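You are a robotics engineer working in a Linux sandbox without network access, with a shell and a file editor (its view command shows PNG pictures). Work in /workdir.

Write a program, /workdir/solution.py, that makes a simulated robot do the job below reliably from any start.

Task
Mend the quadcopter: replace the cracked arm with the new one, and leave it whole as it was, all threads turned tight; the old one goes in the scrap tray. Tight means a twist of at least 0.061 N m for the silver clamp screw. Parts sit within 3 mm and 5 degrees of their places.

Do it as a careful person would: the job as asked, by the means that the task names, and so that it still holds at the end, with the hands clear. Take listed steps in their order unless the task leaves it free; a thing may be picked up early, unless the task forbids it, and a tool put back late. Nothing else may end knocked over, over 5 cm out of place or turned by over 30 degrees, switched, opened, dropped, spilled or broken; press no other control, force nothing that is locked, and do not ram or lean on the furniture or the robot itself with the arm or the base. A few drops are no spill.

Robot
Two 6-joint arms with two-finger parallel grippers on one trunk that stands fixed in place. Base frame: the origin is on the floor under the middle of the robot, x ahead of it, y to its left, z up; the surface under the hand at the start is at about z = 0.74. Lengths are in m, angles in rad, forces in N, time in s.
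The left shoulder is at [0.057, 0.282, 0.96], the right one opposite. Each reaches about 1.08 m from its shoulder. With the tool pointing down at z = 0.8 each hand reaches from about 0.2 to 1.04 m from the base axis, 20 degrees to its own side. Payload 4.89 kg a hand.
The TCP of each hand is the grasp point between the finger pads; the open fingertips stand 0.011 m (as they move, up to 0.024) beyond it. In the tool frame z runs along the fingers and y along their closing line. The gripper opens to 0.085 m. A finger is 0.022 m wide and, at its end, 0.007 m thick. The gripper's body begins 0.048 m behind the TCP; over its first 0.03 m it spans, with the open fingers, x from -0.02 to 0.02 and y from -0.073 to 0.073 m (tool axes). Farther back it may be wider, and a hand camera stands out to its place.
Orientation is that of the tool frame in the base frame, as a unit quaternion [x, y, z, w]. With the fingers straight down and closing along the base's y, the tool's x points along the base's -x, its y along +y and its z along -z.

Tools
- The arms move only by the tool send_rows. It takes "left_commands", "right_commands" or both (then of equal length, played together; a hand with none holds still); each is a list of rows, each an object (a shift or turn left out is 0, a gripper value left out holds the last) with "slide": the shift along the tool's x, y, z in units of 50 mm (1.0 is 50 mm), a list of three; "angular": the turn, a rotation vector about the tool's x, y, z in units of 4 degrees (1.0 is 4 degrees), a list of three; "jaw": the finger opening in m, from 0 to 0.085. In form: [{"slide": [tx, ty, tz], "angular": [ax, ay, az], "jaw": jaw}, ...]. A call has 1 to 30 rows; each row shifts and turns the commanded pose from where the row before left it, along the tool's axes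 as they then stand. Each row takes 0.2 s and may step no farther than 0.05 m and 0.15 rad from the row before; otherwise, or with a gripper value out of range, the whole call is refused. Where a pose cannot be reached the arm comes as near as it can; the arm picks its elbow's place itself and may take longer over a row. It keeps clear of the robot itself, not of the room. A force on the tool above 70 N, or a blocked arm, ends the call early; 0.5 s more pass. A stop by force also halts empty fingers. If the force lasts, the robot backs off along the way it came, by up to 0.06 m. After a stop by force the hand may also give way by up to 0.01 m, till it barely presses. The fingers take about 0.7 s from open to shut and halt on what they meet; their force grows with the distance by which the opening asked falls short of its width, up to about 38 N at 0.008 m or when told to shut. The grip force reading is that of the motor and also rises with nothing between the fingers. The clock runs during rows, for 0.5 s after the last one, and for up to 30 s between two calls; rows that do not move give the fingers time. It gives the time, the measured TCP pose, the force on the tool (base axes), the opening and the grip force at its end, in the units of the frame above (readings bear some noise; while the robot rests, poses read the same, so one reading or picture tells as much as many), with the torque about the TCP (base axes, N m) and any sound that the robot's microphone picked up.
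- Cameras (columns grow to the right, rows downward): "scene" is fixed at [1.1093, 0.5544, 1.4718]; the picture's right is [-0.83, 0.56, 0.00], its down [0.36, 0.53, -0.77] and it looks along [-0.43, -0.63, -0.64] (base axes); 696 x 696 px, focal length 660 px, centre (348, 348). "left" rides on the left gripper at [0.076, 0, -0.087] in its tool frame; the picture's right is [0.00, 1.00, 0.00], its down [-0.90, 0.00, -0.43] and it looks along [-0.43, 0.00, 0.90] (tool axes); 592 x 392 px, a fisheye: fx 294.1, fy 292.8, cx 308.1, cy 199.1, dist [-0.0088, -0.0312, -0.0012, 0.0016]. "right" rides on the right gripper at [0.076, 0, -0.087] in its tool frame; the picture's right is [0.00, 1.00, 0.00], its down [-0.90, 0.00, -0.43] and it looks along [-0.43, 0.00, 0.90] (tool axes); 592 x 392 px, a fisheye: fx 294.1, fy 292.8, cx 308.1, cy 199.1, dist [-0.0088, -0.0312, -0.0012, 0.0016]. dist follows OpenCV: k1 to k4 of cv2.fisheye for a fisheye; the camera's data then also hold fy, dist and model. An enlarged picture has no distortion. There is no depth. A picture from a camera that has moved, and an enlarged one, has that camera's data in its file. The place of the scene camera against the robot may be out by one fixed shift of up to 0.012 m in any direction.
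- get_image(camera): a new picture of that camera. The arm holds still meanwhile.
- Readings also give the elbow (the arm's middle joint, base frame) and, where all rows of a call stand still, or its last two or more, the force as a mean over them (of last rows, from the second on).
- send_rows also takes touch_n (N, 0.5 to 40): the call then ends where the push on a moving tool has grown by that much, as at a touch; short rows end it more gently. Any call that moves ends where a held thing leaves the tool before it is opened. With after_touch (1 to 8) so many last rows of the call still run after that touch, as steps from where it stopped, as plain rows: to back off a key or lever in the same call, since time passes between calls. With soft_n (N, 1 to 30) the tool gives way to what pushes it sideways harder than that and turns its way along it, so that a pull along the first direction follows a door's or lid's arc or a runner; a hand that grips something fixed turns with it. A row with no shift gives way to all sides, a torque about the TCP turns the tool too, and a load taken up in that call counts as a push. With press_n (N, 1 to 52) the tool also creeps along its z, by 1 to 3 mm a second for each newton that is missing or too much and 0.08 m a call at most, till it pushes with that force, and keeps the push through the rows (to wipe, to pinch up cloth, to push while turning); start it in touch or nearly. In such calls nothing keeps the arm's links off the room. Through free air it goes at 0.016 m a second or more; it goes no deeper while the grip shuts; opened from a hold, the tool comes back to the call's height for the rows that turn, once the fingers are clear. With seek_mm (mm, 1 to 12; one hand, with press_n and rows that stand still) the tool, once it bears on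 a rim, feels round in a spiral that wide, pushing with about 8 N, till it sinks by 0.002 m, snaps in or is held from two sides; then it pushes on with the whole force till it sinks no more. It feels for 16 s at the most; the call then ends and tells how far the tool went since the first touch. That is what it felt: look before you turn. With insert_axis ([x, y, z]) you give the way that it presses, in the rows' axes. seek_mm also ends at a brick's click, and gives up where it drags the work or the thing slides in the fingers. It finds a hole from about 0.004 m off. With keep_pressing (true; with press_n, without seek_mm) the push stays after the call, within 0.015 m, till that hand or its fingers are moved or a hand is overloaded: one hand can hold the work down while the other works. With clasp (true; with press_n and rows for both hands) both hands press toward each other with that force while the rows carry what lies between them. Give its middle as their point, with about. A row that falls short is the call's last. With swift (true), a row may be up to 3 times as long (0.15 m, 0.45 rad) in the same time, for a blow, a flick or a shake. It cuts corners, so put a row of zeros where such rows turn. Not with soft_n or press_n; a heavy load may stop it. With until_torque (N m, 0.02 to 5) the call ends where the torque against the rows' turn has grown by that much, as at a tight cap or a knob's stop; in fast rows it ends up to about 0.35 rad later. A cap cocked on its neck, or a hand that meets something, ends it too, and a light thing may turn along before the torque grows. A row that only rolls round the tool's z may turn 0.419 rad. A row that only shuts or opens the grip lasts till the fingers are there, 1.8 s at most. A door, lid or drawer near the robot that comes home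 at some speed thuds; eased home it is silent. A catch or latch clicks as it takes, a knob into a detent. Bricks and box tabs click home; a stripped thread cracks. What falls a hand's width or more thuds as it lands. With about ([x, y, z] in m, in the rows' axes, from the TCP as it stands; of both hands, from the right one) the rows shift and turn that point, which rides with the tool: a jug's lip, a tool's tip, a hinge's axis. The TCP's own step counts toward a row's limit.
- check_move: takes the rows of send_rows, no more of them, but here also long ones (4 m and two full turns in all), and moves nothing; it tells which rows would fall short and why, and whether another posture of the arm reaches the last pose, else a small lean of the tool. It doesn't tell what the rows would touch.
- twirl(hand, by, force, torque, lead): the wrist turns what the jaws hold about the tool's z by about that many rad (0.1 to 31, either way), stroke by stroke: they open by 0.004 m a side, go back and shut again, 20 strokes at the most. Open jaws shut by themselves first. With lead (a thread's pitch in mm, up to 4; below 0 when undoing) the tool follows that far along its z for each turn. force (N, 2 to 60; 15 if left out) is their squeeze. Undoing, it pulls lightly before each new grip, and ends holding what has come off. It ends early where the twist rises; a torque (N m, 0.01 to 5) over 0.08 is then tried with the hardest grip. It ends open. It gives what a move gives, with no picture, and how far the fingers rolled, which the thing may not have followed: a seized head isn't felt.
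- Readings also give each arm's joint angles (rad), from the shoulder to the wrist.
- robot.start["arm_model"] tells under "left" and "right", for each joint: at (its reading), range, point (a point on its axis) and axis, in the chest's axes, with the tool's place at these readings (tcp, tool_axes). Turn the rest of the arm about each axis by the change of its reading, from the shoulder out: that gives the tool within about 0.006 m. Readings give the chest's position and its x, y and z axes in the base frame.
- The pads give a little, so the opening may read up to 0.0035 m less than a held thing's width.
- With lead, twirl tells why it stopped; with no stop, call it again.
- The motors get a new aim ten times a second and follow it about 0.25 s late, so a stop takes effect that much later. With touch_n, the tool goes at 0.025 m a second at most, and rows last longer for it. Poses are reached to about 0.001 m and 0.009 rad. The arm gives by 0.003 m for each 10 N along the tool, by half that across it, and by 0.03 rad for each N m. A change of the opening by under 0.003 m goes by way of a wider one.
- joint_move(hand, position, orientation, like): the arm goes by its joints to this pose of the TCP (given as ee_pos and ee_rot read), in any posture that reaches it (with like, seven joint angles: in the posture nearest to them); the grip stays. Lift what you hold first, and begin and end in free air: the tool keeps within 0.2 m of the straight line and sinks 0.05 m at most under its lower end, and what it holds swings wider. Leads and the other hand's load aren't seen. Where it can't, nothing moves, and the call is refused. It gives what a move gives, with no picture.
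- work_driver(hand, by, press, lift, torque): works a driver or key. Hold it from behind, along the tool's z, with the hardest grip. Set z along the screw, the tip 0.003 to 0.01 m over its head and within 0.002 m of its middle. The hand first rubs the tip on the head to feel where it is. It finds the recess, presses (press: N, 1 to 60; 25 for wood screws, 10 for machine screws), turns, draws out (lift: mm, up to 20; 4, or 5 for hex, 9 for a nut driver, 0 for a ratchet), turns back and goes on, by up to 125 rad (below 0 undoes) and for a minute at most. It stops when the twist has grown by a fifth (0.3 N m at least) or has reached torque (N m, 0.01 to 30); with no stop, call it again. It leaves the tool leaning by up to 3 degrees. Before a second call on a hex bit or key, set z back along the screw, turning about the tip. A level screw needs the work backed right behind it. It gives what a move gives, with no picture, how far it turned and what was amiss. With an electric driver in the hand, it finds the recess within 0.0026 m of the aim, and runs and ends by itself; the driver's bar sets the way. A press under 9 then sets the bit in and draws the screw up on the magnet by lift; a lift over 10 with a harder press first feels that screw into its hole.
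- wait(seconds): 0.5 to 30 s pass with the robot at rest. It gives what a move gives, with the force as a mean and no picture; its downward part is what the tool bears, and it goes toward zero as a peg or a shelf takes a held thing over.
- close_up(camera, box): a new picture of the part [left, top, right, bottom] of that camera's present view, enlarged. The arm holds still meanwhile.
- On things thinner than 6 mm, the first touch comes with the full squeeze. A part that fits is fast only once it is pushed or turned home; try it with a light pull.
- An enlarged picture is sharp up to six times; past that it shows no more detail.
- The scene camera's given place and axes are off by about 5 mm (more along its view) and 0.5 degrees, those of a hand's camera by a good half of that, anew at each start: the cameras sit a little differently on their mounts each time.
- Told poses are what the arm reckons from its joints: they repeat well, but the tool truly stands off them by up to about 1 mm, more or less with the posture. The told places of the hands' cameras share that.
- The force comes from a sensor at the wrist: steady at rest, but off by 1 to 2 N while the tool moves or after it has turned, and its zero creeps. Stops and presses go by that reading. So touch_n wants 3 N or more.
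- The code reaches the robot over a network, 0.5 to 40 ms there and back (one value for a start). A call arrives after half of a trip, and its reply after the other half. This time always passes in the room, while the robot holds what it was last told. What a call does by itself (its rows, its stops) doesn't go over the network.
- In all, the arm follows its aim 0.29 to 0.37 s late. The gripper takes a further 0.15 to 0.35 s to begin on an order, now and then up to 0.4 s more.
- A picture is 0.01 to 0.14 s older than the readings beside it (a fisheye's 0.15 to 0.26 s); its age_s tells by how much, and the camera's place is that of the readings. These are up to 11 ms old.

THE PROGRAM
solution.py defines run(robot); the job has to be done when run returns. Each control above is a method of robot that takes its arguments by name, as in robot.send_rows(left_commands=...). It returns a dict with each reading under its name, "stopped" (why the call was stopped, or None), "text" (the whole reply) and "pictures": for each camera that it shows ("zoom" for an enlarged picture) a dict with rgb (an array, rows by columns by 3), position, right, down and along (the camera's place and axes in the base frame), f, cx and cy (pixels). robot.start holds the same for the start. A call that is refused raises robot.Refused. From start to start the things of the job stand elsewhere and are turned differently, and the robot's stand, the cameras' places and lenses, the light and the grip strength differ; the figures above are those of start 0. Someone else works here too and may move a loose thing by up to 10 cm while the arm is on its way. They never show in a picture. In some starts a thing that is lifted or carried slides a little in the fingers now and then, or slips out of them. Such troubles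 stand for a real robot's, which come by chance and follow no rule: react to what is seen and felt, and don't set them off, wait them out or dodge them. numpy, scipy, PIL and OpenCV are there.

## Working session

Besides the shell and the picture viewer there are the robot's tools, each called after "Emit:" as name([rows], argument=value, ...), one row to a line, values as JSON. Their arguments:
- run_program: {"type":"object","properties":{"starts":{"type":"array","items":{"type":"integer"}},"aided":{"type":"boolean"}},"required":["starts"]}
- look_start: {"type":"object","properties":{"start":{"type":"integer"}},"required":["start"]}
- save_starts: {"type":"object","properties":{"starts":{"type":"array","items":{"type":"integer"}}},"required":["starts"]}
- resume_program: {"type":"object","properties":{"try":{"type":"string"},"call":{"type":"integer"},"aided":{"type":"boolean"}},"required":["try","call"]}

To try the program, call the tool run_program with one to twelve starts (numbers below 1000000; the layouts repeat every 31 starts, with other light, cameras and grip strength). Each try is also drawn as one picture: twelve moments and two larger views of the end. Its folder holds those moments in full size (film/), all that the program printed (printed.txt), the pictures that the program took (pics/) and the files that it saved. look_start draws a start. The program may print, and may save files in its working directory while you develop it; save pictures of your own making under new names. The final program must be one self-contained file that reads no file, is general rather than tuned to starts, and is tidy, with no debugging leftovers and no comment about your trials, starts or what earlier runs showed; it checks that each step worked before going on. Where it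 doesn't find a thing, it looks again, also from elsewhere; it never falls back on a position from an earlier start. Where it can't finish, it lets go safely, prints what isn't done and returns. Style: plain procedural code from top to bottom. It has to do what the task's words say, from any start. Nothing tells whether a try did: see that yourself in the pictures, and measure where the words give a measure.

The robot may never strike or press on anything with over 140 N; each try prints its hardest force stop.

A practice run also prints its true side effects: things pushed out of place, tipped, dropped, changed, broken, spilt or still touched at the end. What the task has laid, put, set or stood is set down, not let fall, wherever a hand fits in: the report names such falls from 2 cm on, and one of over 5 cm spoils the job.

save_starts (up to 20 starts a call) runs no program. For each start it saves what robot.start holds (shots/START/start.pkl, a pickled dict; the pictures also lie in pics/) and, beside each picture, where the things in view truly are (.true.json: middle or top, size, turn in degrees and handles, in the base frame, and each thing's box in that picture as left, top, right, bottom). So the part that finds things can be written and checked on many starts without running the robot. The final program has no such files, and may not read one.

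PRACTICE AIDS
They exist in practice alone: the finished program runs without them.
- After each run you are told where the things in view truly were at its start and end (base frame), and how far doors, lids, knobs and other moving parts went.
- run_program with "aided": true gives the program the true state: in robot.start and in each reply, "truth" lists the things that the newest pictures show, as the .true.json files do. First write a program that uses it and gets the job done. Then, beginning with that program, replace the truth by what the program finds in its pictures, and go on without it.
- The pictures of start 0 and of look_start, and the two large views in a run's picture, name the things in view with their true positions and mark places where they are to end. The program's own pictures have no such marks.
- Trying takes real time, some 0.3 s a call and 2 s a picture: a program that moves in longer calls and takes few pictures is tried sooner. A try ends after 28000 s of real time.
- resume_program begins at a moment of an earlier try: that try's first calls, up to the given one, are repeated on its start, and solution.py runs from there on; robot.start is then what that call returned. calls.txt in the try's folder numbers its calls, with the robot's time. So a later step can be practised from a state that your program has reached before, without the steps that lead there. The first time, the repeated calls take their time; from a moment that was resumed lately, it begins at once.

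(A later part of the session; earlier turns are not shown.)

Emit:
run_program(starts=[2024,2025,2026,2027,2028,2029,2030,2031,2032,2033,2034,2035])

```text
start 2024: the program ran to its end; ended at 467 s after 215 calls; force stops 0; side effects: none; picture: runs/041_start2024/film.png
truly, at the start (base frame, m): new arm middle [0.635, -0.092, 0.761], turned 142.0 degrees; red arm clamp middle [0.644, 0.071, 0.769], turned -135.0 degrees; silver clamp screw middle [0.653, 0.08, 0.766], turned -90.0 degrees; silver clamp screw middle [0.635, 0.062, 0.766], turned -90.0 degrees; cracked arm middle [0.615, 0.042, 0.772], turned -135.0 degrees; scrap tray top [0.767, -0.132, 0.744], turned -89.0 degrees; yellow hex driver middle [0.703, 0.325, 0.815], turned -90.0 degrees; long-range quadcopter middle [0.693, 0.12, 0.778], turned -90.0 degrees; scrap tray middle [0.767, -0.132, 0.755], turned -89.0 degrees
truly, at the end (base frame, m): new arm middle [0.615, 0.042, 0.772], turned -136.0 degrees; red arm clamp middle [0.644, 0.071, 0.769], turned -135.0 degrees; silver clamp screw middle [0.654, 0.08, 0.766], turned 67.0 degrees; silver clamp screw middle [0.635, 0.062, 0.766], turned 70.0 degrees; cracked arm middle [0.767, -0.13, 0.765], turned -90.0 degrees; scrap tray top [0.767, -0.132, 0.744], turned -89.0 degrees; long-range quadcopter middle [0.693, 0.12, 0.778], turned -90.0 degrees; yellow hex driver middle [0.703, 0.325, 0.815], turned -90.0 degrees; scrap tray middle [0.767, -0.132, 0.755], turned -89.0 degrees; leaflet middle [0.954, 0.12, 0.873], turned -88.0 degrees
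The new arm is fitted, both screws are tight and the cracked arm lies in the tray.

start 2025: the program ran to its end; ended at 478 s after 218 calls; force stops 0; side effects: none; picture: runs/041_start2025/film.png
truly, at the start (base frame, m): new arm middle [0.65, -0.105, 0.766], turned 71.0 degrees; red arm clamp middle [0.644, 0.071, 0.769], turned -135.0 degrees; silver clamp screw middle [0.653, 0.08, 0.766], turned -90.0 degrees; silver clamp screw middle [0.635, 0.062, 0.766], turned -90.0 degrees; cracked arm middle [0.615, 0.042, 0.772], turned -135.0 degrees; scrap tray top [0.784, -0.132, 0.744], turned -93.0 degrees; yellow hex driver middle [0.703, 0.325, 0.815], turned -90.0 degrees; long-range quadcopter middle [0.693, 0.12, 0.778], turned -90.0 degrees; scrap tray middle [0.784, -0.132, 0.755], turned -93.0 degrees; white cell collar middle [0.673, 0.595, 0.744], turned -87.0 degrees
truly, at the end (base frame, m): new arm middle [0.614, 0.044, 0.772], turned -136.0 degrees; red arm clamp middle [0.643, 0.072, 0.769], turned -136.0 degrees; silver clamp screw middle [0.653, 0.081, 0.766], turned 74.0 degrees; silver clamp screw middle [0.634, 0.063, 0.766], turned -33.0 degrees; cracked arm middle [0.786, -0.132, 0.765], turned -93.0 degrees; scrap tray top [0.784, -0.132, 0.744], turned -93.0 degrees; long-range quadcopter middle [0.693, 0.12, 0.778], turned -91.0 degrees; yellow hex driver middle [0.703, 0.325, 0.815], turned -90.0 degrees; scrap tray middle [0.784, -0.132, 0.755], turned -93.0 degrees; leaflet middle [0.963, 0.131, 0.873], turned -88.0 degrees
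The new arm is fitted, both screws are tight and the cracked arm lies in the tray.

start 2026: the program ran to its end; ended at 471 s after 219 calls; force stops 0; side effects: none; picture: runs/041_start2026/film.png
truly, at the start (base frame, m): new arm middle [0.514, -0.175, 0.761], turned -171.0 degrees; red arm clamp middle [0.594, 0.121, 0.769], turned -135.0 degrees; silver clamp screw middle [0.603, 0.13, 0.766], turned -90.0 degrees; silver clamp screw middle [0.585, 0.112, 0.766], turned -90.0 degrees; cracked arm middle [0.565, 0.092, 0.772], turned -135.0 degrees; scrap tray top [0.734, -0.09, 0.744], turned -90.0 degrees; yellow hex driver middle [0.653, 0.375, 0.815], turned -90.0 degrees; long-range quadcopter middle [0.643, 0.17, 0.778], turned -90.0 degrees; scrap tray middle [0.734, -0.09, 0.755], turned -90.0 degrees; leaflet middle [0.907, 0.174, 0.873], turned -88.0 degrees
truly, at the end (base frame, m): new arm middle [0.566, 0.092, 0.772], turned -134.0 degrees; red arm clamp middle [0.594, 0.121, 0.769], turned -135.0 degrees; silver clamp screw middle [0.604, 0.13, 0.766], turned 82.0 degrees; silver clamp screw middle [0.586, 0.111, 0.766], turned 38.0 degrees; cracked arm middle [0.736, -0.087, 0.765], turned -90.0 degrees; scrap tray top [0.734, -0.09, 0.744], turned -90.0 degrees; long-range quadcopter middle [0.643, 0.17, 0.778], turned -90.0 degrees; yellow hex driver middle [0.653, 0.375, 0.815], turned -90.0 degrees; scrap tray middle [0.734, -0.09, 0.755], turned -90.0 degrees; leaflet middle [0.907, 0.174, 0.873], turned -88.0 degrees
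The new arm is fitted, both screws are tight and the cracked arm lies in the tray.

start 2027: the program ran to its end; ended at 483 s after 216 calls; force stops 0; side effects: none; picture: runs/041_start2027/film.png
truly, at the start (base frame, m): new arm middle [0.657, -0.077, 0.766], turned -179.0 degrees; red arm clamp middle [0.824, 0.054, 0.769], turned 180.0 degrees; silver clamp screw middle [0.811, 0.054, 0.766], turned -135.0 degrees; cracked arm middle [0.783, 0.054, 0.772], turned 180.0 degrees; scrap tray top [0.779, -0.189, 0.744], turned -143.0 degrees; scrap tray middle [0.779, -0.189, 0.755], turned -143.0 degrees
truly, at the end (base frame, m): new arm middle [0.784, 0.056, 0.772], turned 179.0 degrees; red arm clamp middle [0.824, 0.055, 0.769], turned 179.0 degrees; silver clamp screw middle [0.837, 0.055, 0.766], turned 2.0 degrees; silver clamp screw middle [0.811, 0.056, 0.766], turned -8.0 degrees; cracked arm middle [0.775, -0.19, 0.765], turned 37.0 degrees; scrap tray top [0.779, -0.189, 0.744], turned -143.0 degrees; long-range quadcopter middle [0.893, 0.054, 0.778], turned -136.0 degrees; yellow hex driver middle [1.045, 0.192, 0.815], turned -135.0 degrees; scrap tray middle [0.779, -0.189, 0.755], turned -143.0 degrees; leaflet middle [1.079, -0.138, 0.873], turned -135.0 degrees
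The new arm is fitted, both screws are tight and the cracked arm lies in the tray.

start 2028: the program ran to its end; ended at 466 s after 216 calls; force stops 0; side effects: none; picture: runs/041_start2028/film.png
truly, at the start (base frame, m): new arm middle [0.638, -0.128, 0.766], turned -170.0 degrees; red arm clamp middle [0.789, 0.019, 0.769], turned 180.0 degrees; silver clamp screw middle [0.802, 0.019, 0.766], turned -135.0 degrees; silver clamp screw middle [0.776, 0.019, 0.766], turned -135.0 degrees; cracked arm middle [0.748, 0.019, 0.772], turned 180.0 degrees; scrap tray top [0.731, -0.218, 0.744], turned -135.0 degrees; scrap tray middle [0.731, -0.218, 0.755], turned -135.0 degrees; leaflet middle [1.035, -0.174, 0.873], turned -137.0 degrees
truly, at the end (base frame, m): new arm middle [0.748, 0.02, 0.772], turned 179.0 degrees; red arm clamp middle [0.789, 0.019, 0.769], turned 179.0 degrees; silver clamp screw middle [0.802, 0.019, 0.766], turned 3.0 degrees; silver clamp screw middle [0.776, 0.019, 0.766], turned -4.0 degrees; cracked arm middle [0.73, -0.219, 0.765], turned 45.0 degrees; scrap tray top [0.731, -0.218, 0.744], turned -135.0 degrees; long-range quadcopter middle [0.858, 0.019, 0.778], turned -135.0 degrees; yellow hex driver middle [1.01, 0.157, 0.815], turned -135.0 degrees; scrap tray middle [0.731, -0.218, 0.755], turned -135.0 degrees; leaflet middle [1.035, -0.174, 0.873], turned -137.0 degrees
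The new arm is fitted, both screws are tight and the cracked arm lies in the tray.

start 2029: the program ran to its end; ended at 479 s after 214 calls; force stops 0; side effects: none; picture: runs/041_start2029/film.png
truly, at the start (base frame, m): new arm middle [0.703, 0.005, 0.761], turned -7.0 degrees; red arm clamp middle [0.895, 0.125, 0.769], turned 180.0 degrees; cracked arm middle [0.854, 0.125, 0.772], turned 180.0 degrees; scrap tray top [0.827, -0.098, 0.744], turned 43.0 degrees; scrap tray middle [0.827, -0.098, 0.755], turned 43.0 degrees
truly, at the end (base frame, m): new arm middle [0.854, 0.126, 0.772], turned 179.0 degrees; red arm clamp middle [0.894, 0.126, 0.769], turned 179.0 degrees; silver clamp screw middle [0.908, 0.126, 0.766], turned 5.0 degrees; silver clamp screw middle [0.882, 0.126, 0.766], turned 8.0 degrees; cracked arm middle [0.826, -0.1, 0.765], turned 43.0 degrees; scrap tray top [0.827, -0.098, 0.744], turned 43.0 degrees; long-range quadcopter middle [0.964, 0.125, 0.778], turned -136.0 degrees; yellow hex driver middle [1.116, 0.263, 0.815], turned -135.0 degrees; scrap tray middle [0.827, -0.098, 0.755], turned 43.0 degrees; leaflet middle [1.145, -0.05, 0.873], turned -137.0 degrees
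The new arm is fitted, both screws are tight and the cracked arm lies in the tray.

start 2030: the program ran to its end; ended at 485 s after 216 calls; force stops 0; side effects: none; picture: runs/041_start2030/film.png
truly, at the start (base frame, m): new arm middle [0.76, 0.001, 0.761], turned -33.0 degrees; red arm clamp middle [0.859, 0.09, 0.769], turned 180.0 degrees; silver clamp screw middle [0.872, 0.09, 0.766], turned -135.0 degrees; silver clamp screw middle [0.846, 0.09, 0.766], turned -135.0 degrees; cracked arm middle [0.818, 0.09, 0.772], turned 180.0 degrees; scrap tray top [0.789, -0.179, 0.744], turned -132.0 degrees; scrap tray middle [0.789, -0.179, 0.755], turned -132.0 degrees
truly, at the end (base frame, m): new arm middle [0.819, 0.088, 0.772], turned -179.0 degrees; red arm clamp middle [0.859, 0.089, 0.769], turned -179.0 degrees; silver clamp screw middle [0.872, 0.089, 0.766], turned 10.0 degrees; silver clamp screw middle [0.846, 0.089, 0.766], turned 8.0 degrees; cracked arm middle [0.79, -0.178, 0.765], turned 48.0 degrees; scrap tray top [0.789, -0.179, 0.744], turned -132.0 degrees; long-range quadcopter middle [0.928, 0.09, 0.778], turned -134.0 degrees; yellow hex driver middle [1.081, 0.227, 0.815], turned -135.0 degrees; scrap tray middle [0.789, -0.179, 0.755], turned -132.0 degrees; leaflet middle [1.071, -0.14, 0.873], turned -135.0 degrees
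The new arm is fitted, both screws are tight and the cracked arm lies in the tray.

start 2031: the program ran to its end; ended at 468 s after 213 calls; force stops 0; side effects: none; picture: runs/041_start2031/film.png
truly, at the start (base frame, m): new arm middle [0.608, -0.085, 0.761], turned -60.0 degrees; red arm clamp middle [0.824, 0.054, 0.769], turned 180.0 degrees; silver clamp screw middle [0.837, 0.054, 0.766], turned -135.0 degrees; silver clamp screw middle [0.811, 0.054, 0.766], turned -135.0 degrees; cracked arm middle [0.783, 0.054, 0.772], turned 180.0 degrees; scrap tray top [0.762, -0.191, 0.744], turned -148.0 degrees; scrap tray middle [0.762, -0.191, 0.755], turned -148.0 degrees; leaflet middle [1.034, -0.181, 0.873], turned -136.0 degrees; long-range quadcopter middle [0.893, 0.054, 0.778], turned -135.0 degrees
truly, at the end (base frame, m): new arm middle [0.783, 0.052, 0.772], turned -179.0 degrees; red arm clamp middle [0.824, 0.053, 0.769], turned -179.0 degrees; silver clamp screw middle [0.837, 0.053, 0.766], turned 31.0 degrees; silver clamp screw middle [0.811, 0.053, 0.766], turned 13.0 degrees; cracked arm middle [0.759, -0.193, 0.765], turned 33.0 degrees; scrap tray top [0.762, -0.191, 0.744], turned -148.0 degrees; long-range quadcopter middle [0.893, 0.054, 0.778], turned -134.0 degrees; yellow hex driver middle [1.045, 0.192, 0.815], turned -135.0 degrees; scrap tray middle [0.762, -0.191, 0.755], turned -148.0 degrees; leaflet middle [1.034, -0.181, 0.873], turned -136.0 degrees
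The new arm is fitted, both screws are tight and the cracked arm lies in the tray.

start 2032: the program ran to its end; ended at 472 s after 210 calls; force stops 0; side effects: none; picture: runs/041_start2032/film.png
truly, at the start (base frame, m): new arm middle [0.698, -0.036, 0.761], turned -27.0 degrees; red arm clamp middle [0.895, 0.125, 0.769], turned 180.0 degrees; silver clamp screw middle [0.908, 0.125, 0.766], turned -135.0 degrees; silver clamp screw middle [0.882, 0.125, 0.766], turned -135.0 degrees; cracked arm middle [0.854, 0.125, 0.772], turned 180.0 degrees; scrap tray top [0.844, -0.123, 0.744], turned -135.0 degrees; scrap tray middle [0.844, -0.123, 0.755], turned -135.0 degrees
truly, at the end (base frame, m): new arm middle [0.854, 0.125, 0.772], turned -179.0 degrees; red arm clamp middle [0.895, 0.125, 0.769], turned -180.0 degrees; silver clamp screw middle [0.908, 0.125, 0.766], turned 17.0 degrees; silver clamp screw middle [0.882, 0.125, 0.766], turned 14.0 degrees; cracked arm middle [0.843, -0.122, 0.765], turned 46.0 degrees; scrap tray top [0.844, -0.123, 0.744], turned -135.0 degrees; long-range quadcopter middle [0.964, 0.125, 0.778], turned -135.0 degrees; yellow hex driver middle [1.116, 0.263, 0.815], turned -135.0 degrees; scrap tray middle [0.844, -0.123, 0.755], turned -135.0 degrees; leaflet middle [1.11, -0.093, 0.873], turned -135.0 degrees
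The new arm is fitted, both screws are tight and the cracked arm lies in the tray.

start 2033: the program ran to its end; ended at 481 s after 230 calls; force stops 0; side effects: none; picture: runs/041_start2033/film.png
truly, at the start (base frame, m): new arm middle [0.686, 0.053, 0.761], turned 121.0 degrees; red arm clamp middle [0.859, 0.09, 0.769], turned 180.0 degrees; cracked arm middle [0.818, 0.09, 0.772], turned 180.0 degrees; scrap tray top [0.796, -0.186, 0.744], turned -112.0 degrees; scrap tray middle [0.796, -0.186, 0.755], turned -112.0 degrees; long-range quadcopter middle [0.928, 0.09, 0.778], turned -135.0 degrees
truly, at the end (base frame, m): new arm middle [0.819, 0.09, 0.772], turned 180.0 degrees; red arm clamp middle [0.86, 0.09, 0.769], turned 180.0 degrees; silver clamp screw middle [0.873, 0.09, 0.766], turned 2.0 degrees; silver clamp screw middle [0.847, 0.09, 0.766], turned 0.0 degrees; cracked arm middle [0.8, -0.184, 0.765], turned -113.0 degrees; scrap tray top [0.796, -0.186, 0.744], turned -112.0 degrees; long-range quadcopter middle [0.929, 0.09, 0.778], turned -136.0 degrees; yellow hex driver middle [1.081, 0.227, 0.815], turned -135.0 degrees; scrap tray middle [0.796, -0.186, 0.755], turned -112.0 degrees; leaflet middle [1.16, -0.057, 0.873], turned -137.0 degrees
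The new arm is fitted, both screws are tight and the cracked arm lies in the tray.

start 2034: the program ran to its end; ended at 482 s after 215 calls; force stops 0; side effects: none; picture: runs/041_start2034/film.png
truly, at the start (base frame, m): new arm middle [0.619, -0.074, 0.761], turned 16.0 degrees; red arm clamp middle [0.824, -0.016, 0.769], turned 180.0 degrees; silver clamp screw middle [0.837, -0.016, 0.766], turned -135.0 degrees; silver clamp screw middle [0.811, -0.016, 0.766], turned -135.0 degrees; cracked arm middle [0.783, -0.016, 0.772], turned 180.0 degrees; scrap tray top [0.748, -0.249, 0.744], turned -145.0 degrees; scrap tray middle [0.748, -0.249, 0.755], turned -145.0 degrees
truly, at the end (base frame, m): new arm middle [0.783, -0.016, 0.772], turned -180.0 degrees; red arm clamp middle [0.824, -0.016, 0.769], turned -180.0 degrees; silver clamp screw middle [0.837, -0.016, 0.766], turned 0.0 degrees; silver clamp screw middle [0.811, -0.016, 0.766], turned 7.0 degrees; cracked arm middle [0.747, -0.251, 0.765], turned 36.0 degrees; long-range quadcopter middle [0.893, -0.016, 0.778], turned -135.0 degrees; yellow hex driver middle [1.045, 0.121, 0.815], turned -135.0 degrees; scrap tray middle [0.748, -0.249, 0.755], turned -145.0 degrees; leaflet middle [1.048, -0.239, 0.873], turned -134.0 degrees
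The new arm is fitted, both screws are tight and the cracked arm lies in the tray.

start 2035: the program ran to its end; ended at 470 s after 218 calls; force stops 0; side effects: none; picture: runs/041_start2035/film.png
truly, at the start (base frame, m): new arm middle [0.664, -0.105, 0.761], turned 96.0 degrees; red arm clamp middle [0.859, 0.019, 0.769], turned 180.0 degrees; silver clamp screw middle [0.872, 0.019, 0.766], turned -135.0 degrees; silver clamp screw middle [0.846, 0.019, 0.766], turned -135.0 degrees; cracked arm middle [0.818, 0.019, 0.772], turned 180.0 degrees; scrap tray top [0.789, -0.219, 0.744], turned -135.0 degrees; scrap tray middle [0.789, -0.219, 0.755], turned -135.0 degrees
truly, at the end (base frame, m): new arm middle [0.819, 0.018, 0.772], turned -180.0 degrees; red arm clamp middle [0.86, 0.018, 0.769], turned -180.0 degrees; silver clamp screw middle [0.873, 0.018, 0.766], turned 8.0 degrees; silver clamp screw middle [0.847, 0.018, 0.766], turned 10.0 degrees; cracked arm middle [0.787, -0.219, 0.765], turned 46.0 degrees; scrap tray top [0.789, -0.219, 0.744], turned -135.0 degrees; long-range quadcopter middle [0.929, 0.019, 0.778], turned -135.0 degrees; yellow hex driver middle [1.08, 0.157, 0.815], turned -135.0 degrees; scrap tray middle [0.789, -0.219, 0.755], turned -135.0 degrees; leaflet middle [1.075, -0.2, 0.873], turned -134.0 degrees
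The new arm is fitted, both screws are tight and the cracked arm lies in the tray.
```

```bash
cd /workdir && cmp solution.py dev/final_041.py && echo same; wc -l solution.py; ls runs | tail -15; for d in runs/041_*; do echo $d $(ls $d/pics/*.png | wc -l) $(wc -l < $d/calls.txt); cat $d/printed.txt | tail -5; done
```

```text
same
1218 solution.py
040_start2021
040_start2022
040_start2023
041_start2024
041_start2025
041_start2026
041_start2027
041_start2028
041_start2029
041_start2030
041_start2031
041_start2032
041_start2033
041_start2034
041_start2035
runs/041_start2024 44 215
The new arm is fitted, both screws are tight and the cracked arm lies in the tray.
runs/041_start2025 48 218
The new arm is fitted, both screws are tight and the cracked arm lies in the tray.
runs/041_start2026 43 219
The new arm is fitted, both screws are tight and the cracked arm lies in the tray.
runs/041_start2027 42 216
The new arm is fitted, both screws are tight and the cracked arm lies in the tray.
runs/041_start2028 43 216
The new arm is fitted, both screws are tight and the cracked arm lies in the tray.
runs/041_start2029 41 214
The new arm is fitted, both screws are tight and the cracked arm lies in the tray.
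runs/041_start2030 42 216
The new arm is fitted, both screws are tight and the cracked arm lies in the tray.
runs/041_start2031 41 213
The new arm is fitted, both screws are tight and the cracked arm lies in the tray.
runs/041_start2032 42 210
The new arm is fitted, both screws are tight and the cracked arm lies in the tray.
runs/041_start2033 47 230
The new arm is fitted, both screws are tight and the cracked arm lies in the tray.
runs/041_start2034 43 215
The new arm is fitted, both screws are tight and the cracked arm lies in the tray.
runs/041_start2035 43 218
The new arm is fitted, both screws are tight and the cracked arm lies in the tray.
```

```bash
cd /workdir && cat solution.py | sed -n 1,420p
```

```text
"""Replaces the cracked arm of a quadcopter with one hand.

The fingers undo the two clamp screws, set the clamp aside with the screws in it, lay the cracked
arm in the tray, seat the new arm, put the clamp back and turn the screws tight.

Poses are 4 x 4 matrices in the base frame. Seat, arms and clamp share one frame when assembled:
its origin is on top of the arm's plate at the middle hole, x runs out to the motor and z is up.
"""
from types import SimpleNamespace

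import cv2
import numpy as np
from scipy.optimize import least_squares
from scipy.spatial.transform import Rotation

MM = 0.001
UP = np.array([0.0, 0.0, 1.0])


# ---------------------------------------------------------------- poses

def shift(x=0.0, y=0.0, z=0.0):
    pose = np.eye(4)
    pose[:3, 3] = x, y, z
    return pose


def turn(x=0.0, y=0.0, z=0.0):
    pose = np.eye(4)
    pose[:3, :3] = Rotation.from_rotvec([x, y, z]).as_matrix()
    return pose


def nudge(pose, step):
    return pose @ shift(*step[:3]) @ turn(*step[3:])


def carry(pose, points):
    return points @ pose[:3, :3].T + pose[:3, 3]


def between(first, second):
    return np.linalg.inv(first) @ second


def rotvec(pose):
    return Rotation.from_matrix(pose[:3, :3]).as_rotvec()


def distance(first, second):
    return np.linalg.norm(first[:3, 3] - second[:3, 3])


# ---------------------------------------------------------------- shapes, in mm

ANY, DARK, GREEN, ORANGE, RED = (0, 0, 0), (-0.7, -0.3, 0), (-0.6, 1, -0.15), (1, 0, -0.6), (1, -1, 0)


def edges(corners, z, tint, depth=0, gap=1.5):
    """Edge points along a line and its mirror image: place, outward normal, up, the side's depth, colour."""
    rows = []
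    for a, b in zip(np.array(corners[:-1], float), np.array(corners[1:], float)):
        length = np.linalg.norm(b - a)
        count = int(np.ceil(length / gap))
        nx, ny = (a[1] - b[1]) / length, (b[0] - a[0]) / length
        for x, y in a + np.outer((np.arange(count) + 0.5) / count, b - a):
            rows += [[x * MM, s * y * MM, z * MM, nx, s * ny, 0, *UP, depth * MM, *tint] for s in (1, -1)]
    return np.array(rows)


def ring(x, z, radius, count=24, tint=ANY, depth=0):
    angles = np.arange(count) * 2 * np.pi / count
    return np.array([[(x + radius * c) * MM, radius * s * MM, z * MM, c, s, 0, *UP, depth * MM, *tint]
                     for c, s in zip(np.cos(angles), np.sin(angles))])


def placed(pose, shape):
    return np.c_[carry(pose, shape[:, :3]), shape[:, 3:6] @ pose[:3, :3].T, shape[:, 6:9] @ pose[:3, :3].T,
                 shape[:, 9:]]


def spots(xs, ys, z):
    """A grid of points and its mirror image."""
    return np.array([[x, s * y, z] for x in xs for y in ys for s in (1, -1)]) * MM


def four_times(points):
    hub = shift(-69 * MM)
    return np.vstack([carry(hub @ turn(z=k * np.pi / 2) @ np.linalg.inv(hub), points) for k in range(4)])


SCREWS = (13, -13)
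HEADS = {x: ring(x, 15.45, 4, 32) for x in SCREWS}
RAILS = np.vstack([edges([(-20, 11.6), (20, 11.6)], 2.8, GREEN, 10),
                   edges([(-21.05, 9.4), (-21.05, 11.2)], 2.8, GREEN, 8.8, 0.25),
                   edges([(21.05, 11.2), (21.05, 9.8)], 2.8, GREEN, 10, 0.2)])
CLAMP = np.vstack([edges([(-18, 8.1), (18, 8.1)], 11, RED), ring(0, 11, 2.75)]
                  + [edges(end, 11, tint, depth, 1) for end in ([(-21, 0), (-21, 5)], [(21, 5), (21, 0)])
                     for tint, depth in ((ANY, 0), (RED, 11))])
TIPPED_CLAMP = np.vstack([edges([(-18, 5.5), (18, 5.5)], 16, RED, 16), edges([(-21, 0), (-21, 5)], 13, RED, 10, 1),
                          edges([(21, 5), (21, 0)], 13, RED, 10, 1)])
SCREWED_CLAMP = np.vstack([CLAMP, RAILS, *HEADS.values()])
ROOT = np.vstack([edges([(-25.1, 0), (-25.1, 7)], 0, DARK, 6, 0.7), edges([(-24, 8), (26, 8)], 0, DARK, 6)])
NECK = edges([(26, 8), (70, 8), (77.7, 13.6)], 0, DARK, 6)
PLUG = edges([(24, 0), (24, 4.7), (30.3, 4.7), (30.3, 0)], 2.7, ORANGE, 2.7, 0.8)
MOTOR = ring(90, 18, 14, 48, DARK, 16)
FOOT = np.vstack([ring(90, -6.5, 10.5, 32, GREEN), ring(90, -17.5, 5.5, 16, GREEN, 0.5)])
PROFILE = placed(turn(x=np.pi / 2), np.vstack([
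    edges([(70, -6), (-25, -6), (-25, 0), (23, 0)], 8, DARK, 16, 1),
    edges([(24, 0), (24, 2.7), (30.3, 2.7), (30.3, 0)], 4.7, ORANGE, 9.4, 0.4),
    edges([(31, 1.6), (76, 1.6), (76, 18), (104, 18), (104, 3)], 0, DARK, 0, 1),
    edges([(100.5, -7), (95.5, -18), (84.5, -18), (79.5, -7)], 0, GREEN, 0, 0.5)])[::2])
ARM_ROOT = np.vstack([ROOT, PLUG] + [ring(x, 0, 2.8, 12) for x in (-13, 0, 13)])
ARM = np.vstack([ARM_ROOT, NECK, ring(90, 18.7, 12.3, 32)])
EMPTY_SEAT = np.vstack([RAILS, edges([(20, 8.1), (-20, 8.1)], -6, GREEN)] + [ring(x, -6, 2.65, 16) for x in SCREWS])
FILLED_SEAT = np.vstack([RAILS, PLUG, edges([(22, 8), (40, 8)], 0, DARK, 6, 1)])
TRAY = np.vstack([edges(side, 30, RED, 30, 4)
                  for side in ([(-92, 0), (-92, 40)], [(-82, 50), (82, 50)], [(92, 40), (92, 0)])])

# Colour patterns: (colour, whether it shows there, points). The first entry seeds the search.
QUAD_LOOK = [("red", True, spots([60, 65], [0, 4], 2)),
             ("red", True, four_times(spots([-19, -6, 6, 19], [5], 11))),
             ("dark", True, four_times(spots([-40, -30, 36], [4], 0))),
             ("dark", False, four_times(spots([20, 40, 60], [24], -18)))]
CLAMP_LOOK = [("red", True, spots([-6, 0, 6], [5], 9)),
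              ("red", True, spots([-18, 18], [2, 5], 9))]
CLAMP_LOOK += [("red", False, points[side::2]) for side in (0, 1) for points in (
    spots([-15, 0, 15], [15, 22], 8), carry(turn(z=np.pi / 2), spots([-5, 0, 5], [28, 35], 8)))]
TRAY_LOOK = [("red", True, spots(range(-84, 85, 21), [20, 32, 44], 25)),
             ("red", False, np.vstack([spots(range(-80, 81, 40), [58, 70], 25),
                                       spots([-116, -102, 102, 116], [10, 35], 25)]))]

SEAT_HEIGHT = 24 * MM
BOARD_HEIGHT = 6 * MM


def way(look, shape, resting, angle=0.0, **play):
    """A way for a thing to lie: its colours, its outline, its pose over the table and the play in that."""
    return SimpleNamespace(look=look, shape=shape, resting=resting, angle=angle, play=play)


def arm_rolled(angle):
    return shift(z=-3 * MM) @ turn(x=angle) @ shift(z=3 * MM)


def arm_way(band, degrees, height=13 * MM, slope=-0.05):
    """An arm rolled about its length, in a frame that is not. The band is its colour where the cracked one has tape."""
    plug, foot = ("orange", spots([26, 28], [0, 2], 2.7)), ("green", spots([87, 93], [0, 3], -13))
    mark = plug if abs(degrees) < 90 else foot
    shapes = {0: ARM, 48: np.vstack([ARM_ROOT, NECK, MOTOR]), 93: PROFILE, 110: PROFILE}
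    shape = shapes.get(abs(degrees), np.vstack([ROOT, NECK, FOOT]))
    body = [mark, ("dark", np.vstack([spots([73], [0, 5], -3), spots([78, 102], [5, 11], -3)])),
            (band, spots([60, 65], [4], -3)),
            ("dark", spots([-21, -7, 7, 20], [0, 5], -3)), ("dark", spots([35, 43, 52], [5], -3))]
    beside = np.vstack([spots([10, 30, 40, 50, 60], [15], -3), spots([115], [0, 8], -3)])
    angle = np.radians(degrees)
    look = [(colour, True, carry(arm_rolled(angle), points)) for colour, points in body] + [("dark", False, beside)]
    play = {} if shape is PROFILE else {"rise": 0.006, "pitch": 0.06, "roll": 0.02}
    return way(look, placed(arm_rolled(angle), shape), shift(z=height) @ turn(y=slope), angle, **play)


def arm_ways(band):
    """An arm on the table with any side up, or with its root propped on the seat."""
    rolled = [arm_way(band, degrees) for degrees in (0, 48, -48, 93, -93, 110, -110, 140, -140, 180)]
    return rolled + [arm_way(band, 0, 34 * MM, 0.12)]


WAYS = {"quadcopter": [way(QUAD_LOOK, SCREWED_CLAMP, shift(z=SEAT_HEIGHT), rise=0.002)],
        "clamp": [way(CLAMP_LOOK, CLAMP, shift(z=z), rise=0.004) for z in (BOARD_HEIGHT, SEAT_HEIGHT)],
        "scrap tray": [way(TRAY_LOOK, TRAY, np.eye(4))],
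        "cracked arm": arm_ways("red"),
        "new arm": arm_ways("dark")}


# ---------------------------------------------------------------- seeing

def develop(picture, mount=None):
    """Adds the camera's pose, corrected by its mount, and the logarithm of the colours."""
    pose = shift(*picture["position"])
    pose[:3, :3] = np.transpose([picture["right"], picture["down"], picture["along"]])
    smooth = cv2.GaussianBlur(np.asarray(picture["rgb"], np.float32), (0, 0), 0.7)
    return dict(picture, pose=pose if mount is None else pose @ mount, smooth=smooth, log=np.log(smooth + 25))


def project(picture, points):
    x, y, z = np.moveaxis(carry(np.linalg.inv(picture["pose"]), points), -1, 0)
    if picture.get("model") == "fisheye":
        radius = np.hypot(x, y) + 1e-9
        angle = np.minimum(np.arctan2(radius, z), 1.5)
        scale = angle * np.polyval([*picture["dist"][::-1], 1], angle ** 2) / radius
    else:
        scale = 1 / np.maximum(z, 1e-3)
    return np.stack([picture["cx"] + picture["f"] * scale * x,
                     picture["cy"] + picture.get("fy", picture["f"]) * scale * y], -1) - 0.5


def sample(image, pixels, border=cv2.BORDER_CONSTANT):
    return cv2.remap(image, pixels.astype(np.float32), None, cv2.INTER_LINEAR, borderMode=border)


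def ramp(values, low, high):
    return np.clip((values - low) / (high - low), 0, 1)


def colour_maps(picture):
    r, g, b = np.moveaxis(picture["smooth"], -1, 0)
    warm = (r - g) / (r + 15)
    light = np.percentile(r, 80)
    cast = min(1, np.percentile(g, 80) / light)
    return {"red": ramp(warm, 0.1, 0.3) * ramp((g - b) / (np.abs(r - b) + 5), 0.3, 0.18),
            "orange": ramp(warm, 0.08, 0.22) * ramp((g - b) / (np.abs(r - b) + 5), 0.05, 0.15) * ramp(r, 70, 120),
            "green": ramp((g - np.maximum(r * cast, b)) / (g + 15), 0.04, 0.14) * ramp((g - b) / (g + 15), 0.15, 0.3),
            "wood": ramp((r - b) / (r + 15), 0.25, 0.35),
            "dark": ramp(np.maximum(r, g) / light, 0.8, 0.55) * ramp((r - b) / (r + 15), 0.4, 0.25)}


def coverage(picture, colour, points):
    """The share of the points that show a colour; there may be many sets of them."""
    if "maps" not in picture:
        picture["maps"] = colour_maps(picture)
    pixels = project(picture, points)
    return sample(picture["maps"][colour], pixels.reshape(-1, *pixels.shape[-2:])).mean(1).reshape(points.shape[:-2])


def likeness(picture, look, pose):
    shares = [(coverage(picture, colour, carry(pose, points)), shows) for colour, shows, points in look]
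    return np.prod([share if shows else 1 - share for share, shows in shares])


def search(picture, look, resting, around, radius, avoid):
    """Finds a colour pattern at any heading near a place, but not where its first colour is known to be."""
    look = [(colour, shows, carry(resting, points)) for colour, shows, points in look]
    key_colour, _, key_points = look[0]
    middle = key_points.mean(0)
    step = np.clip(np.ptp(key_points[:, 0]) / 30, 2 * MM, 5 * MM)
    line = np.arange(-radius, radius, step)
    grid = np.stack(np.meshgrid(around[0] + line, around[1] + line, [middle[2]]), -1)
    seeds = np.array([coverage(picture, key_colour, row) for row in grid]) > 0.35
    width = 2 * int(np.linalg.norm(key_points - middle, axis=1).min() / step) + 1
    seeds = grid[cv2.dilate(seeds.astype(np.uint8), np.ones((width, width), np.uint8)) > 0]
    for place in avoid.get(key_colour, ()):
        seeds = seeds[np.linalg.norm(seeds[:, 0, :2] - place[:2], axis=1) > 0.025]
    best, best_score = None, 0.05
    for yaw in np.radians(np.arange(0, 360, 4)):
        places, scores = seeds[::len(seeds) // 30000 + 1], 1.0
        for colour, shows, points in look[1:] + look[:1]:
            if len(places):
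                share = coverage(picture, colour, places + carry(turn(z=yaw), points - middle))
                scores = scores * (share if shows else 1 - share)
                places, scores = places[scores > best_score], scores[scores > best_score]
        if len(places):
            best_score = scores.max()
            best = shift(*places[scores.argmax(), 0]) @ turn(z=yaw) @ shift(*-middle) @ resting
    return best


def outline(picture, shape, pose):
    """A shape's edge points as this camera sees them, their normals in the picture and pixels per metre."""
    eye = between(pose, picture["pose"])[:3, 3]
    tops, sideways, up, depth = np.split(shape[:, :10], [3, 6, 9], 1)
    low = (np.sum((eye - tops) * sideways, 1) * np.sum((eye - tops) * up, 1) > 0)[:, None]
    points = tops - low * depth * up
    pixels, along, out = (project(picture, carry(pose, points + 1e-4 * step))
                          for step in (0, np.cross(up, sideways), sideways + np.sign(depth) * (1 - 2 * low) * up))
    normals = (along - pixels)[:, ::-1] * [1, -1]
    normals *= np.sign(np.sum(normals * (out - pixels), 1))[:, None]
    normals /= np.linalg.norm(normals, axis=1)[:, None] + 1e-12
    return points, normals, picture["f"] / np.linalg.norm(eye - points.mean(0))


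def contrast(picture, pixels, across, tints):
    step = (sample(picture["log"], pixels - across, cv2.BORDER_REPLICATE)
            - sample(picture["log"], pixels + across, cv2.BORDER_REPLICATE))
    inside = np.all((pixels > 0) & (pixels < picture["log"].shape[1::-1]), -1)
    return inside * np.where(tints.any(1), np.maximum(np.sum(step * tints, -1), 0), np.sqrt(np.mean(step ** 2, -1)))


def scan(picture, shape, pose, reach, swing):
    """Slides and turns a shape in its own plane to where its outline best lies on edges."""
    step = max(reach / 10, 0.3 * MM)
    line = np.arange(-reach, reach + step / 2, step)
    slides = np.stack(np.meshgrid(line, line, [0.0]), -1).reshape(-1, 3)
    middle = shape[:, :3].mean(0)
    count = int(swing * np.abs(shape[:, 0] - middle[0]).max() / step / 1.5 + 0.5)
    best, best_score = pose, 0.0
    for yaw in np.arange(-count, count + 1) * swing / max(count, 1):
        turned = pose @ shift(*middle) @ turn(z=yaw) @ shift(*-middle)
        points, normals, scale = outline(picture, shape, turned)
        pixels = project(picture, carry(turned, slides[:, None] + points))
        strength = contrast(picture, pixels, normals * max(1.2, 0.8 * step * scale), shape[:, 10:])
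        scores = np.mean(strength / (strength + 0.25), 1)
        if scores.max() > best_score:
            best, best_score = turned @ shift(*slides[scores.argmax()]), scores.max()
    return best


def match(picture, shape, pose, reach):
    """Pairs a shape's points with the nearest strong edges of a picture."""
    points, normals, scale = outline(picture, shape, pose)
    offsets = np.linspace(-1, 1, 41)
    pixels = project(picture, carry(pose, points)) + offsets[:, None, None] * max(reach * scale, 2.5) * normals
    strength = contrast(picture, pixels, 1.2 * normals, shape[:, 10:])
    peaks = np.zeros_like(strength)
    peaks[1:-1] = strength[1:-1] * (strength[1:-1] >= np.maximum(strength[2:], strength[:-2]))
    pick = np.argmax(peaks * np.exp(-offsets ** 2)[:, None], 0), np.arange(len(points))
    found = peaks[pick] > 0.07
    return points[found], pixels[pick][found], normals[found] / max(0.4, 0.08 * MM * scale)


def misfit(picture, pairs, pose):
    points, pixels, weighted_normals = pairs
    return np.sum((project(picture, carry(pose, points)) - pixels) * weighted_normals, 1)


def softened(errors):
    return np.sign(errors) * np.sqrt(np.log1p(errors ** 2)) / 3


def settle(pictures, pairs, start, guess, play):
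    """The pose that best explains paired edges, kept within its play of the guess."""
    def errors(step):
        pose = nudge(start, step * play)
        away = between(guess, pose)
        return np.concatenate([softened(misfit(picture, found, pose)) for picture, found in zip(pictures, pairs)]
                              + [np.r_[away[:3, 3], rotvec(away)] / play])
    return nudge(start, least_squares(errors, np.zeros(6), max_nfev=25).x * play)


def fit(picture, shape, guess, reach, swing, rise=0.05 * MM, pitch=0.001, roll=0.001):
    """Fits a shape to a picture. Gives its pose and the share of its outline that was seen."""
    pose = scan(picture, shape, guess, reach, swing)
    play = np.array([0.05, 0.05, rise, roll, pitch, 1.0 if swing else 0.001])
    for near in (max(reach / 4, 0.8 * MM), max(reach / 8, 0.5 * MM), 0.4 * MM):
        pairs = match(picture, shape, pose, near)
        pose = settle([picture], [pairs], pose, guess, play)
    return pose, np.sum(np.abs(misfit(picture, pairs, pose)) < 2.5) / len(shape)


def best_fit(picture, shape, guesses, reach, swing, **play):
    return max((fit(picture, shape, guess, reach, swing, **play) for guess in guesses), key=lambda found: found[1])


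# ---------------------------------------------------------------- moving
# A hand's pose has its origin at the TCP, z up the fingers and x pointing away from its camera.

TOOL = np.diag([-1.0, 1.0, -1.0, 1.0])
FINGERTIP = 24 * MM
WRIST_LIMIT = 3.0
LEAN_LIMIT = 0.8
CLEAR_HEIGHT = 0.125
SURVEY_HEIGHT = 0.33
REST = [{"slide": [0, 0, 0]}] * 2


def reading(bot, name):
    return np.array(bot.now[f"{bot.hand}_{name}"])


def hand_pose(bot):
    return shift(*reading(bot, "ee_pos")) @ turn(*Rotation.from_quat(reading(bot, "ee_rot")).as_rotvec()) @ TOOL


def posture(hand, pose):
    """How far the wrist is rolled at a pose of the hand, the reach to spare and the elbow's axis."""
    side = 1 if hand == "left" else -1
    wrist = pose[:3, 3] + 0.242 * pose[:3, 2] - [0.06, 0.42 * side, 0.96]
    bearing = np.arctan2(wrist[1], wrist[0]) + side * np.arcsin(min(1, 0.1333 / np.hypot(*wrist[:2])))
    axis = np.array([-np.sin(bearing), np.cos(bearing), 0])
    ahead = np.cross(axis, pose[:3, 2])
    span = np.linalg.norm(wrist - 0.0997 * ahead / np.linalg.norm(ahead) + side * 0.1333 * axis)
    return np.arctan2(axis @ pose[:3, 0], axis @ pose[:3, 1]), 0.8172 - span, axis


def wrist_roll(bot, pose):
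    return posture(bot.hand, pose)[0]


def rolled_to(bot, pose, angle):
    return pose @ turn(z=angle - wrist_roll(bot, pose))


def reachable(bot, pose, pivot=None):
    """The pose, leaned about a point and rolled as little as the arm needs."""
    pivot = carry(pose, -FINGERTIP * UP) if pivot is None else pivot
    while pose[2, 2] > np.cos(LEAN_LIMIT):
        _, spare, axis = posture(bot.hand, pose)
        if spare > 0.012:
            break
        pose = shift(*pivot) @ turn(*-np.radians(1) * axis) @ shift(*-pivot) @ pose
    return rolled_to(bot, pose, np.clip(wrist_roll(bot, pose), -WRIST_LIMIT, WRIST_LIMIT))


def roll_rows(angle, pace=0.41):
    count = int(np.ceil(abs(angle) / pace))
    return [{"angular": [0, 0, float(-angle / count / np.radians(4))]} for _ in range(count)]


def line_rows(start, goal, step=0.045):
    change = between(start, goal)
    angle = rotvec(change)
    count = int(np.ceil(max(1, np.linalg.norm(change[:3, 3]) / step, np.linalg.norm(angle) / 0.14)))
    return [{"slide": (carry(TOOL @ turn(*-angle * i / count), change[:3, 3]) / count / 0.05).tolist(),
             "angular": (carry(TOOL, angle) / count / np.radians(4)).tolist()} for i in range(count)]


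def send(bot, rows, **options):
    """Plays rows. Tells whether they ended at a touch or a twist, and notes where a held thing was jolted or lost."""
    for first in range(0, len(rows), 30):
        loaded = holds(bot)
        bot.now = bot.robot.send_rows(**{f"{bot.hand}_commands": rows[first:first + 30]}, **options)
        why = bot.now["stopped"] or ""
        jolted = loaded and "passed its limit" in why and bot.jolts < 2
        if jolted or "left the tool" in why:
            bot.jolts += int(jolted)
            bot.near = hand_pose(bot)
            break
        if "asked" in why:
            return True
        if why:
            raise RuntimeError(f"the hand met something ({why})")
```

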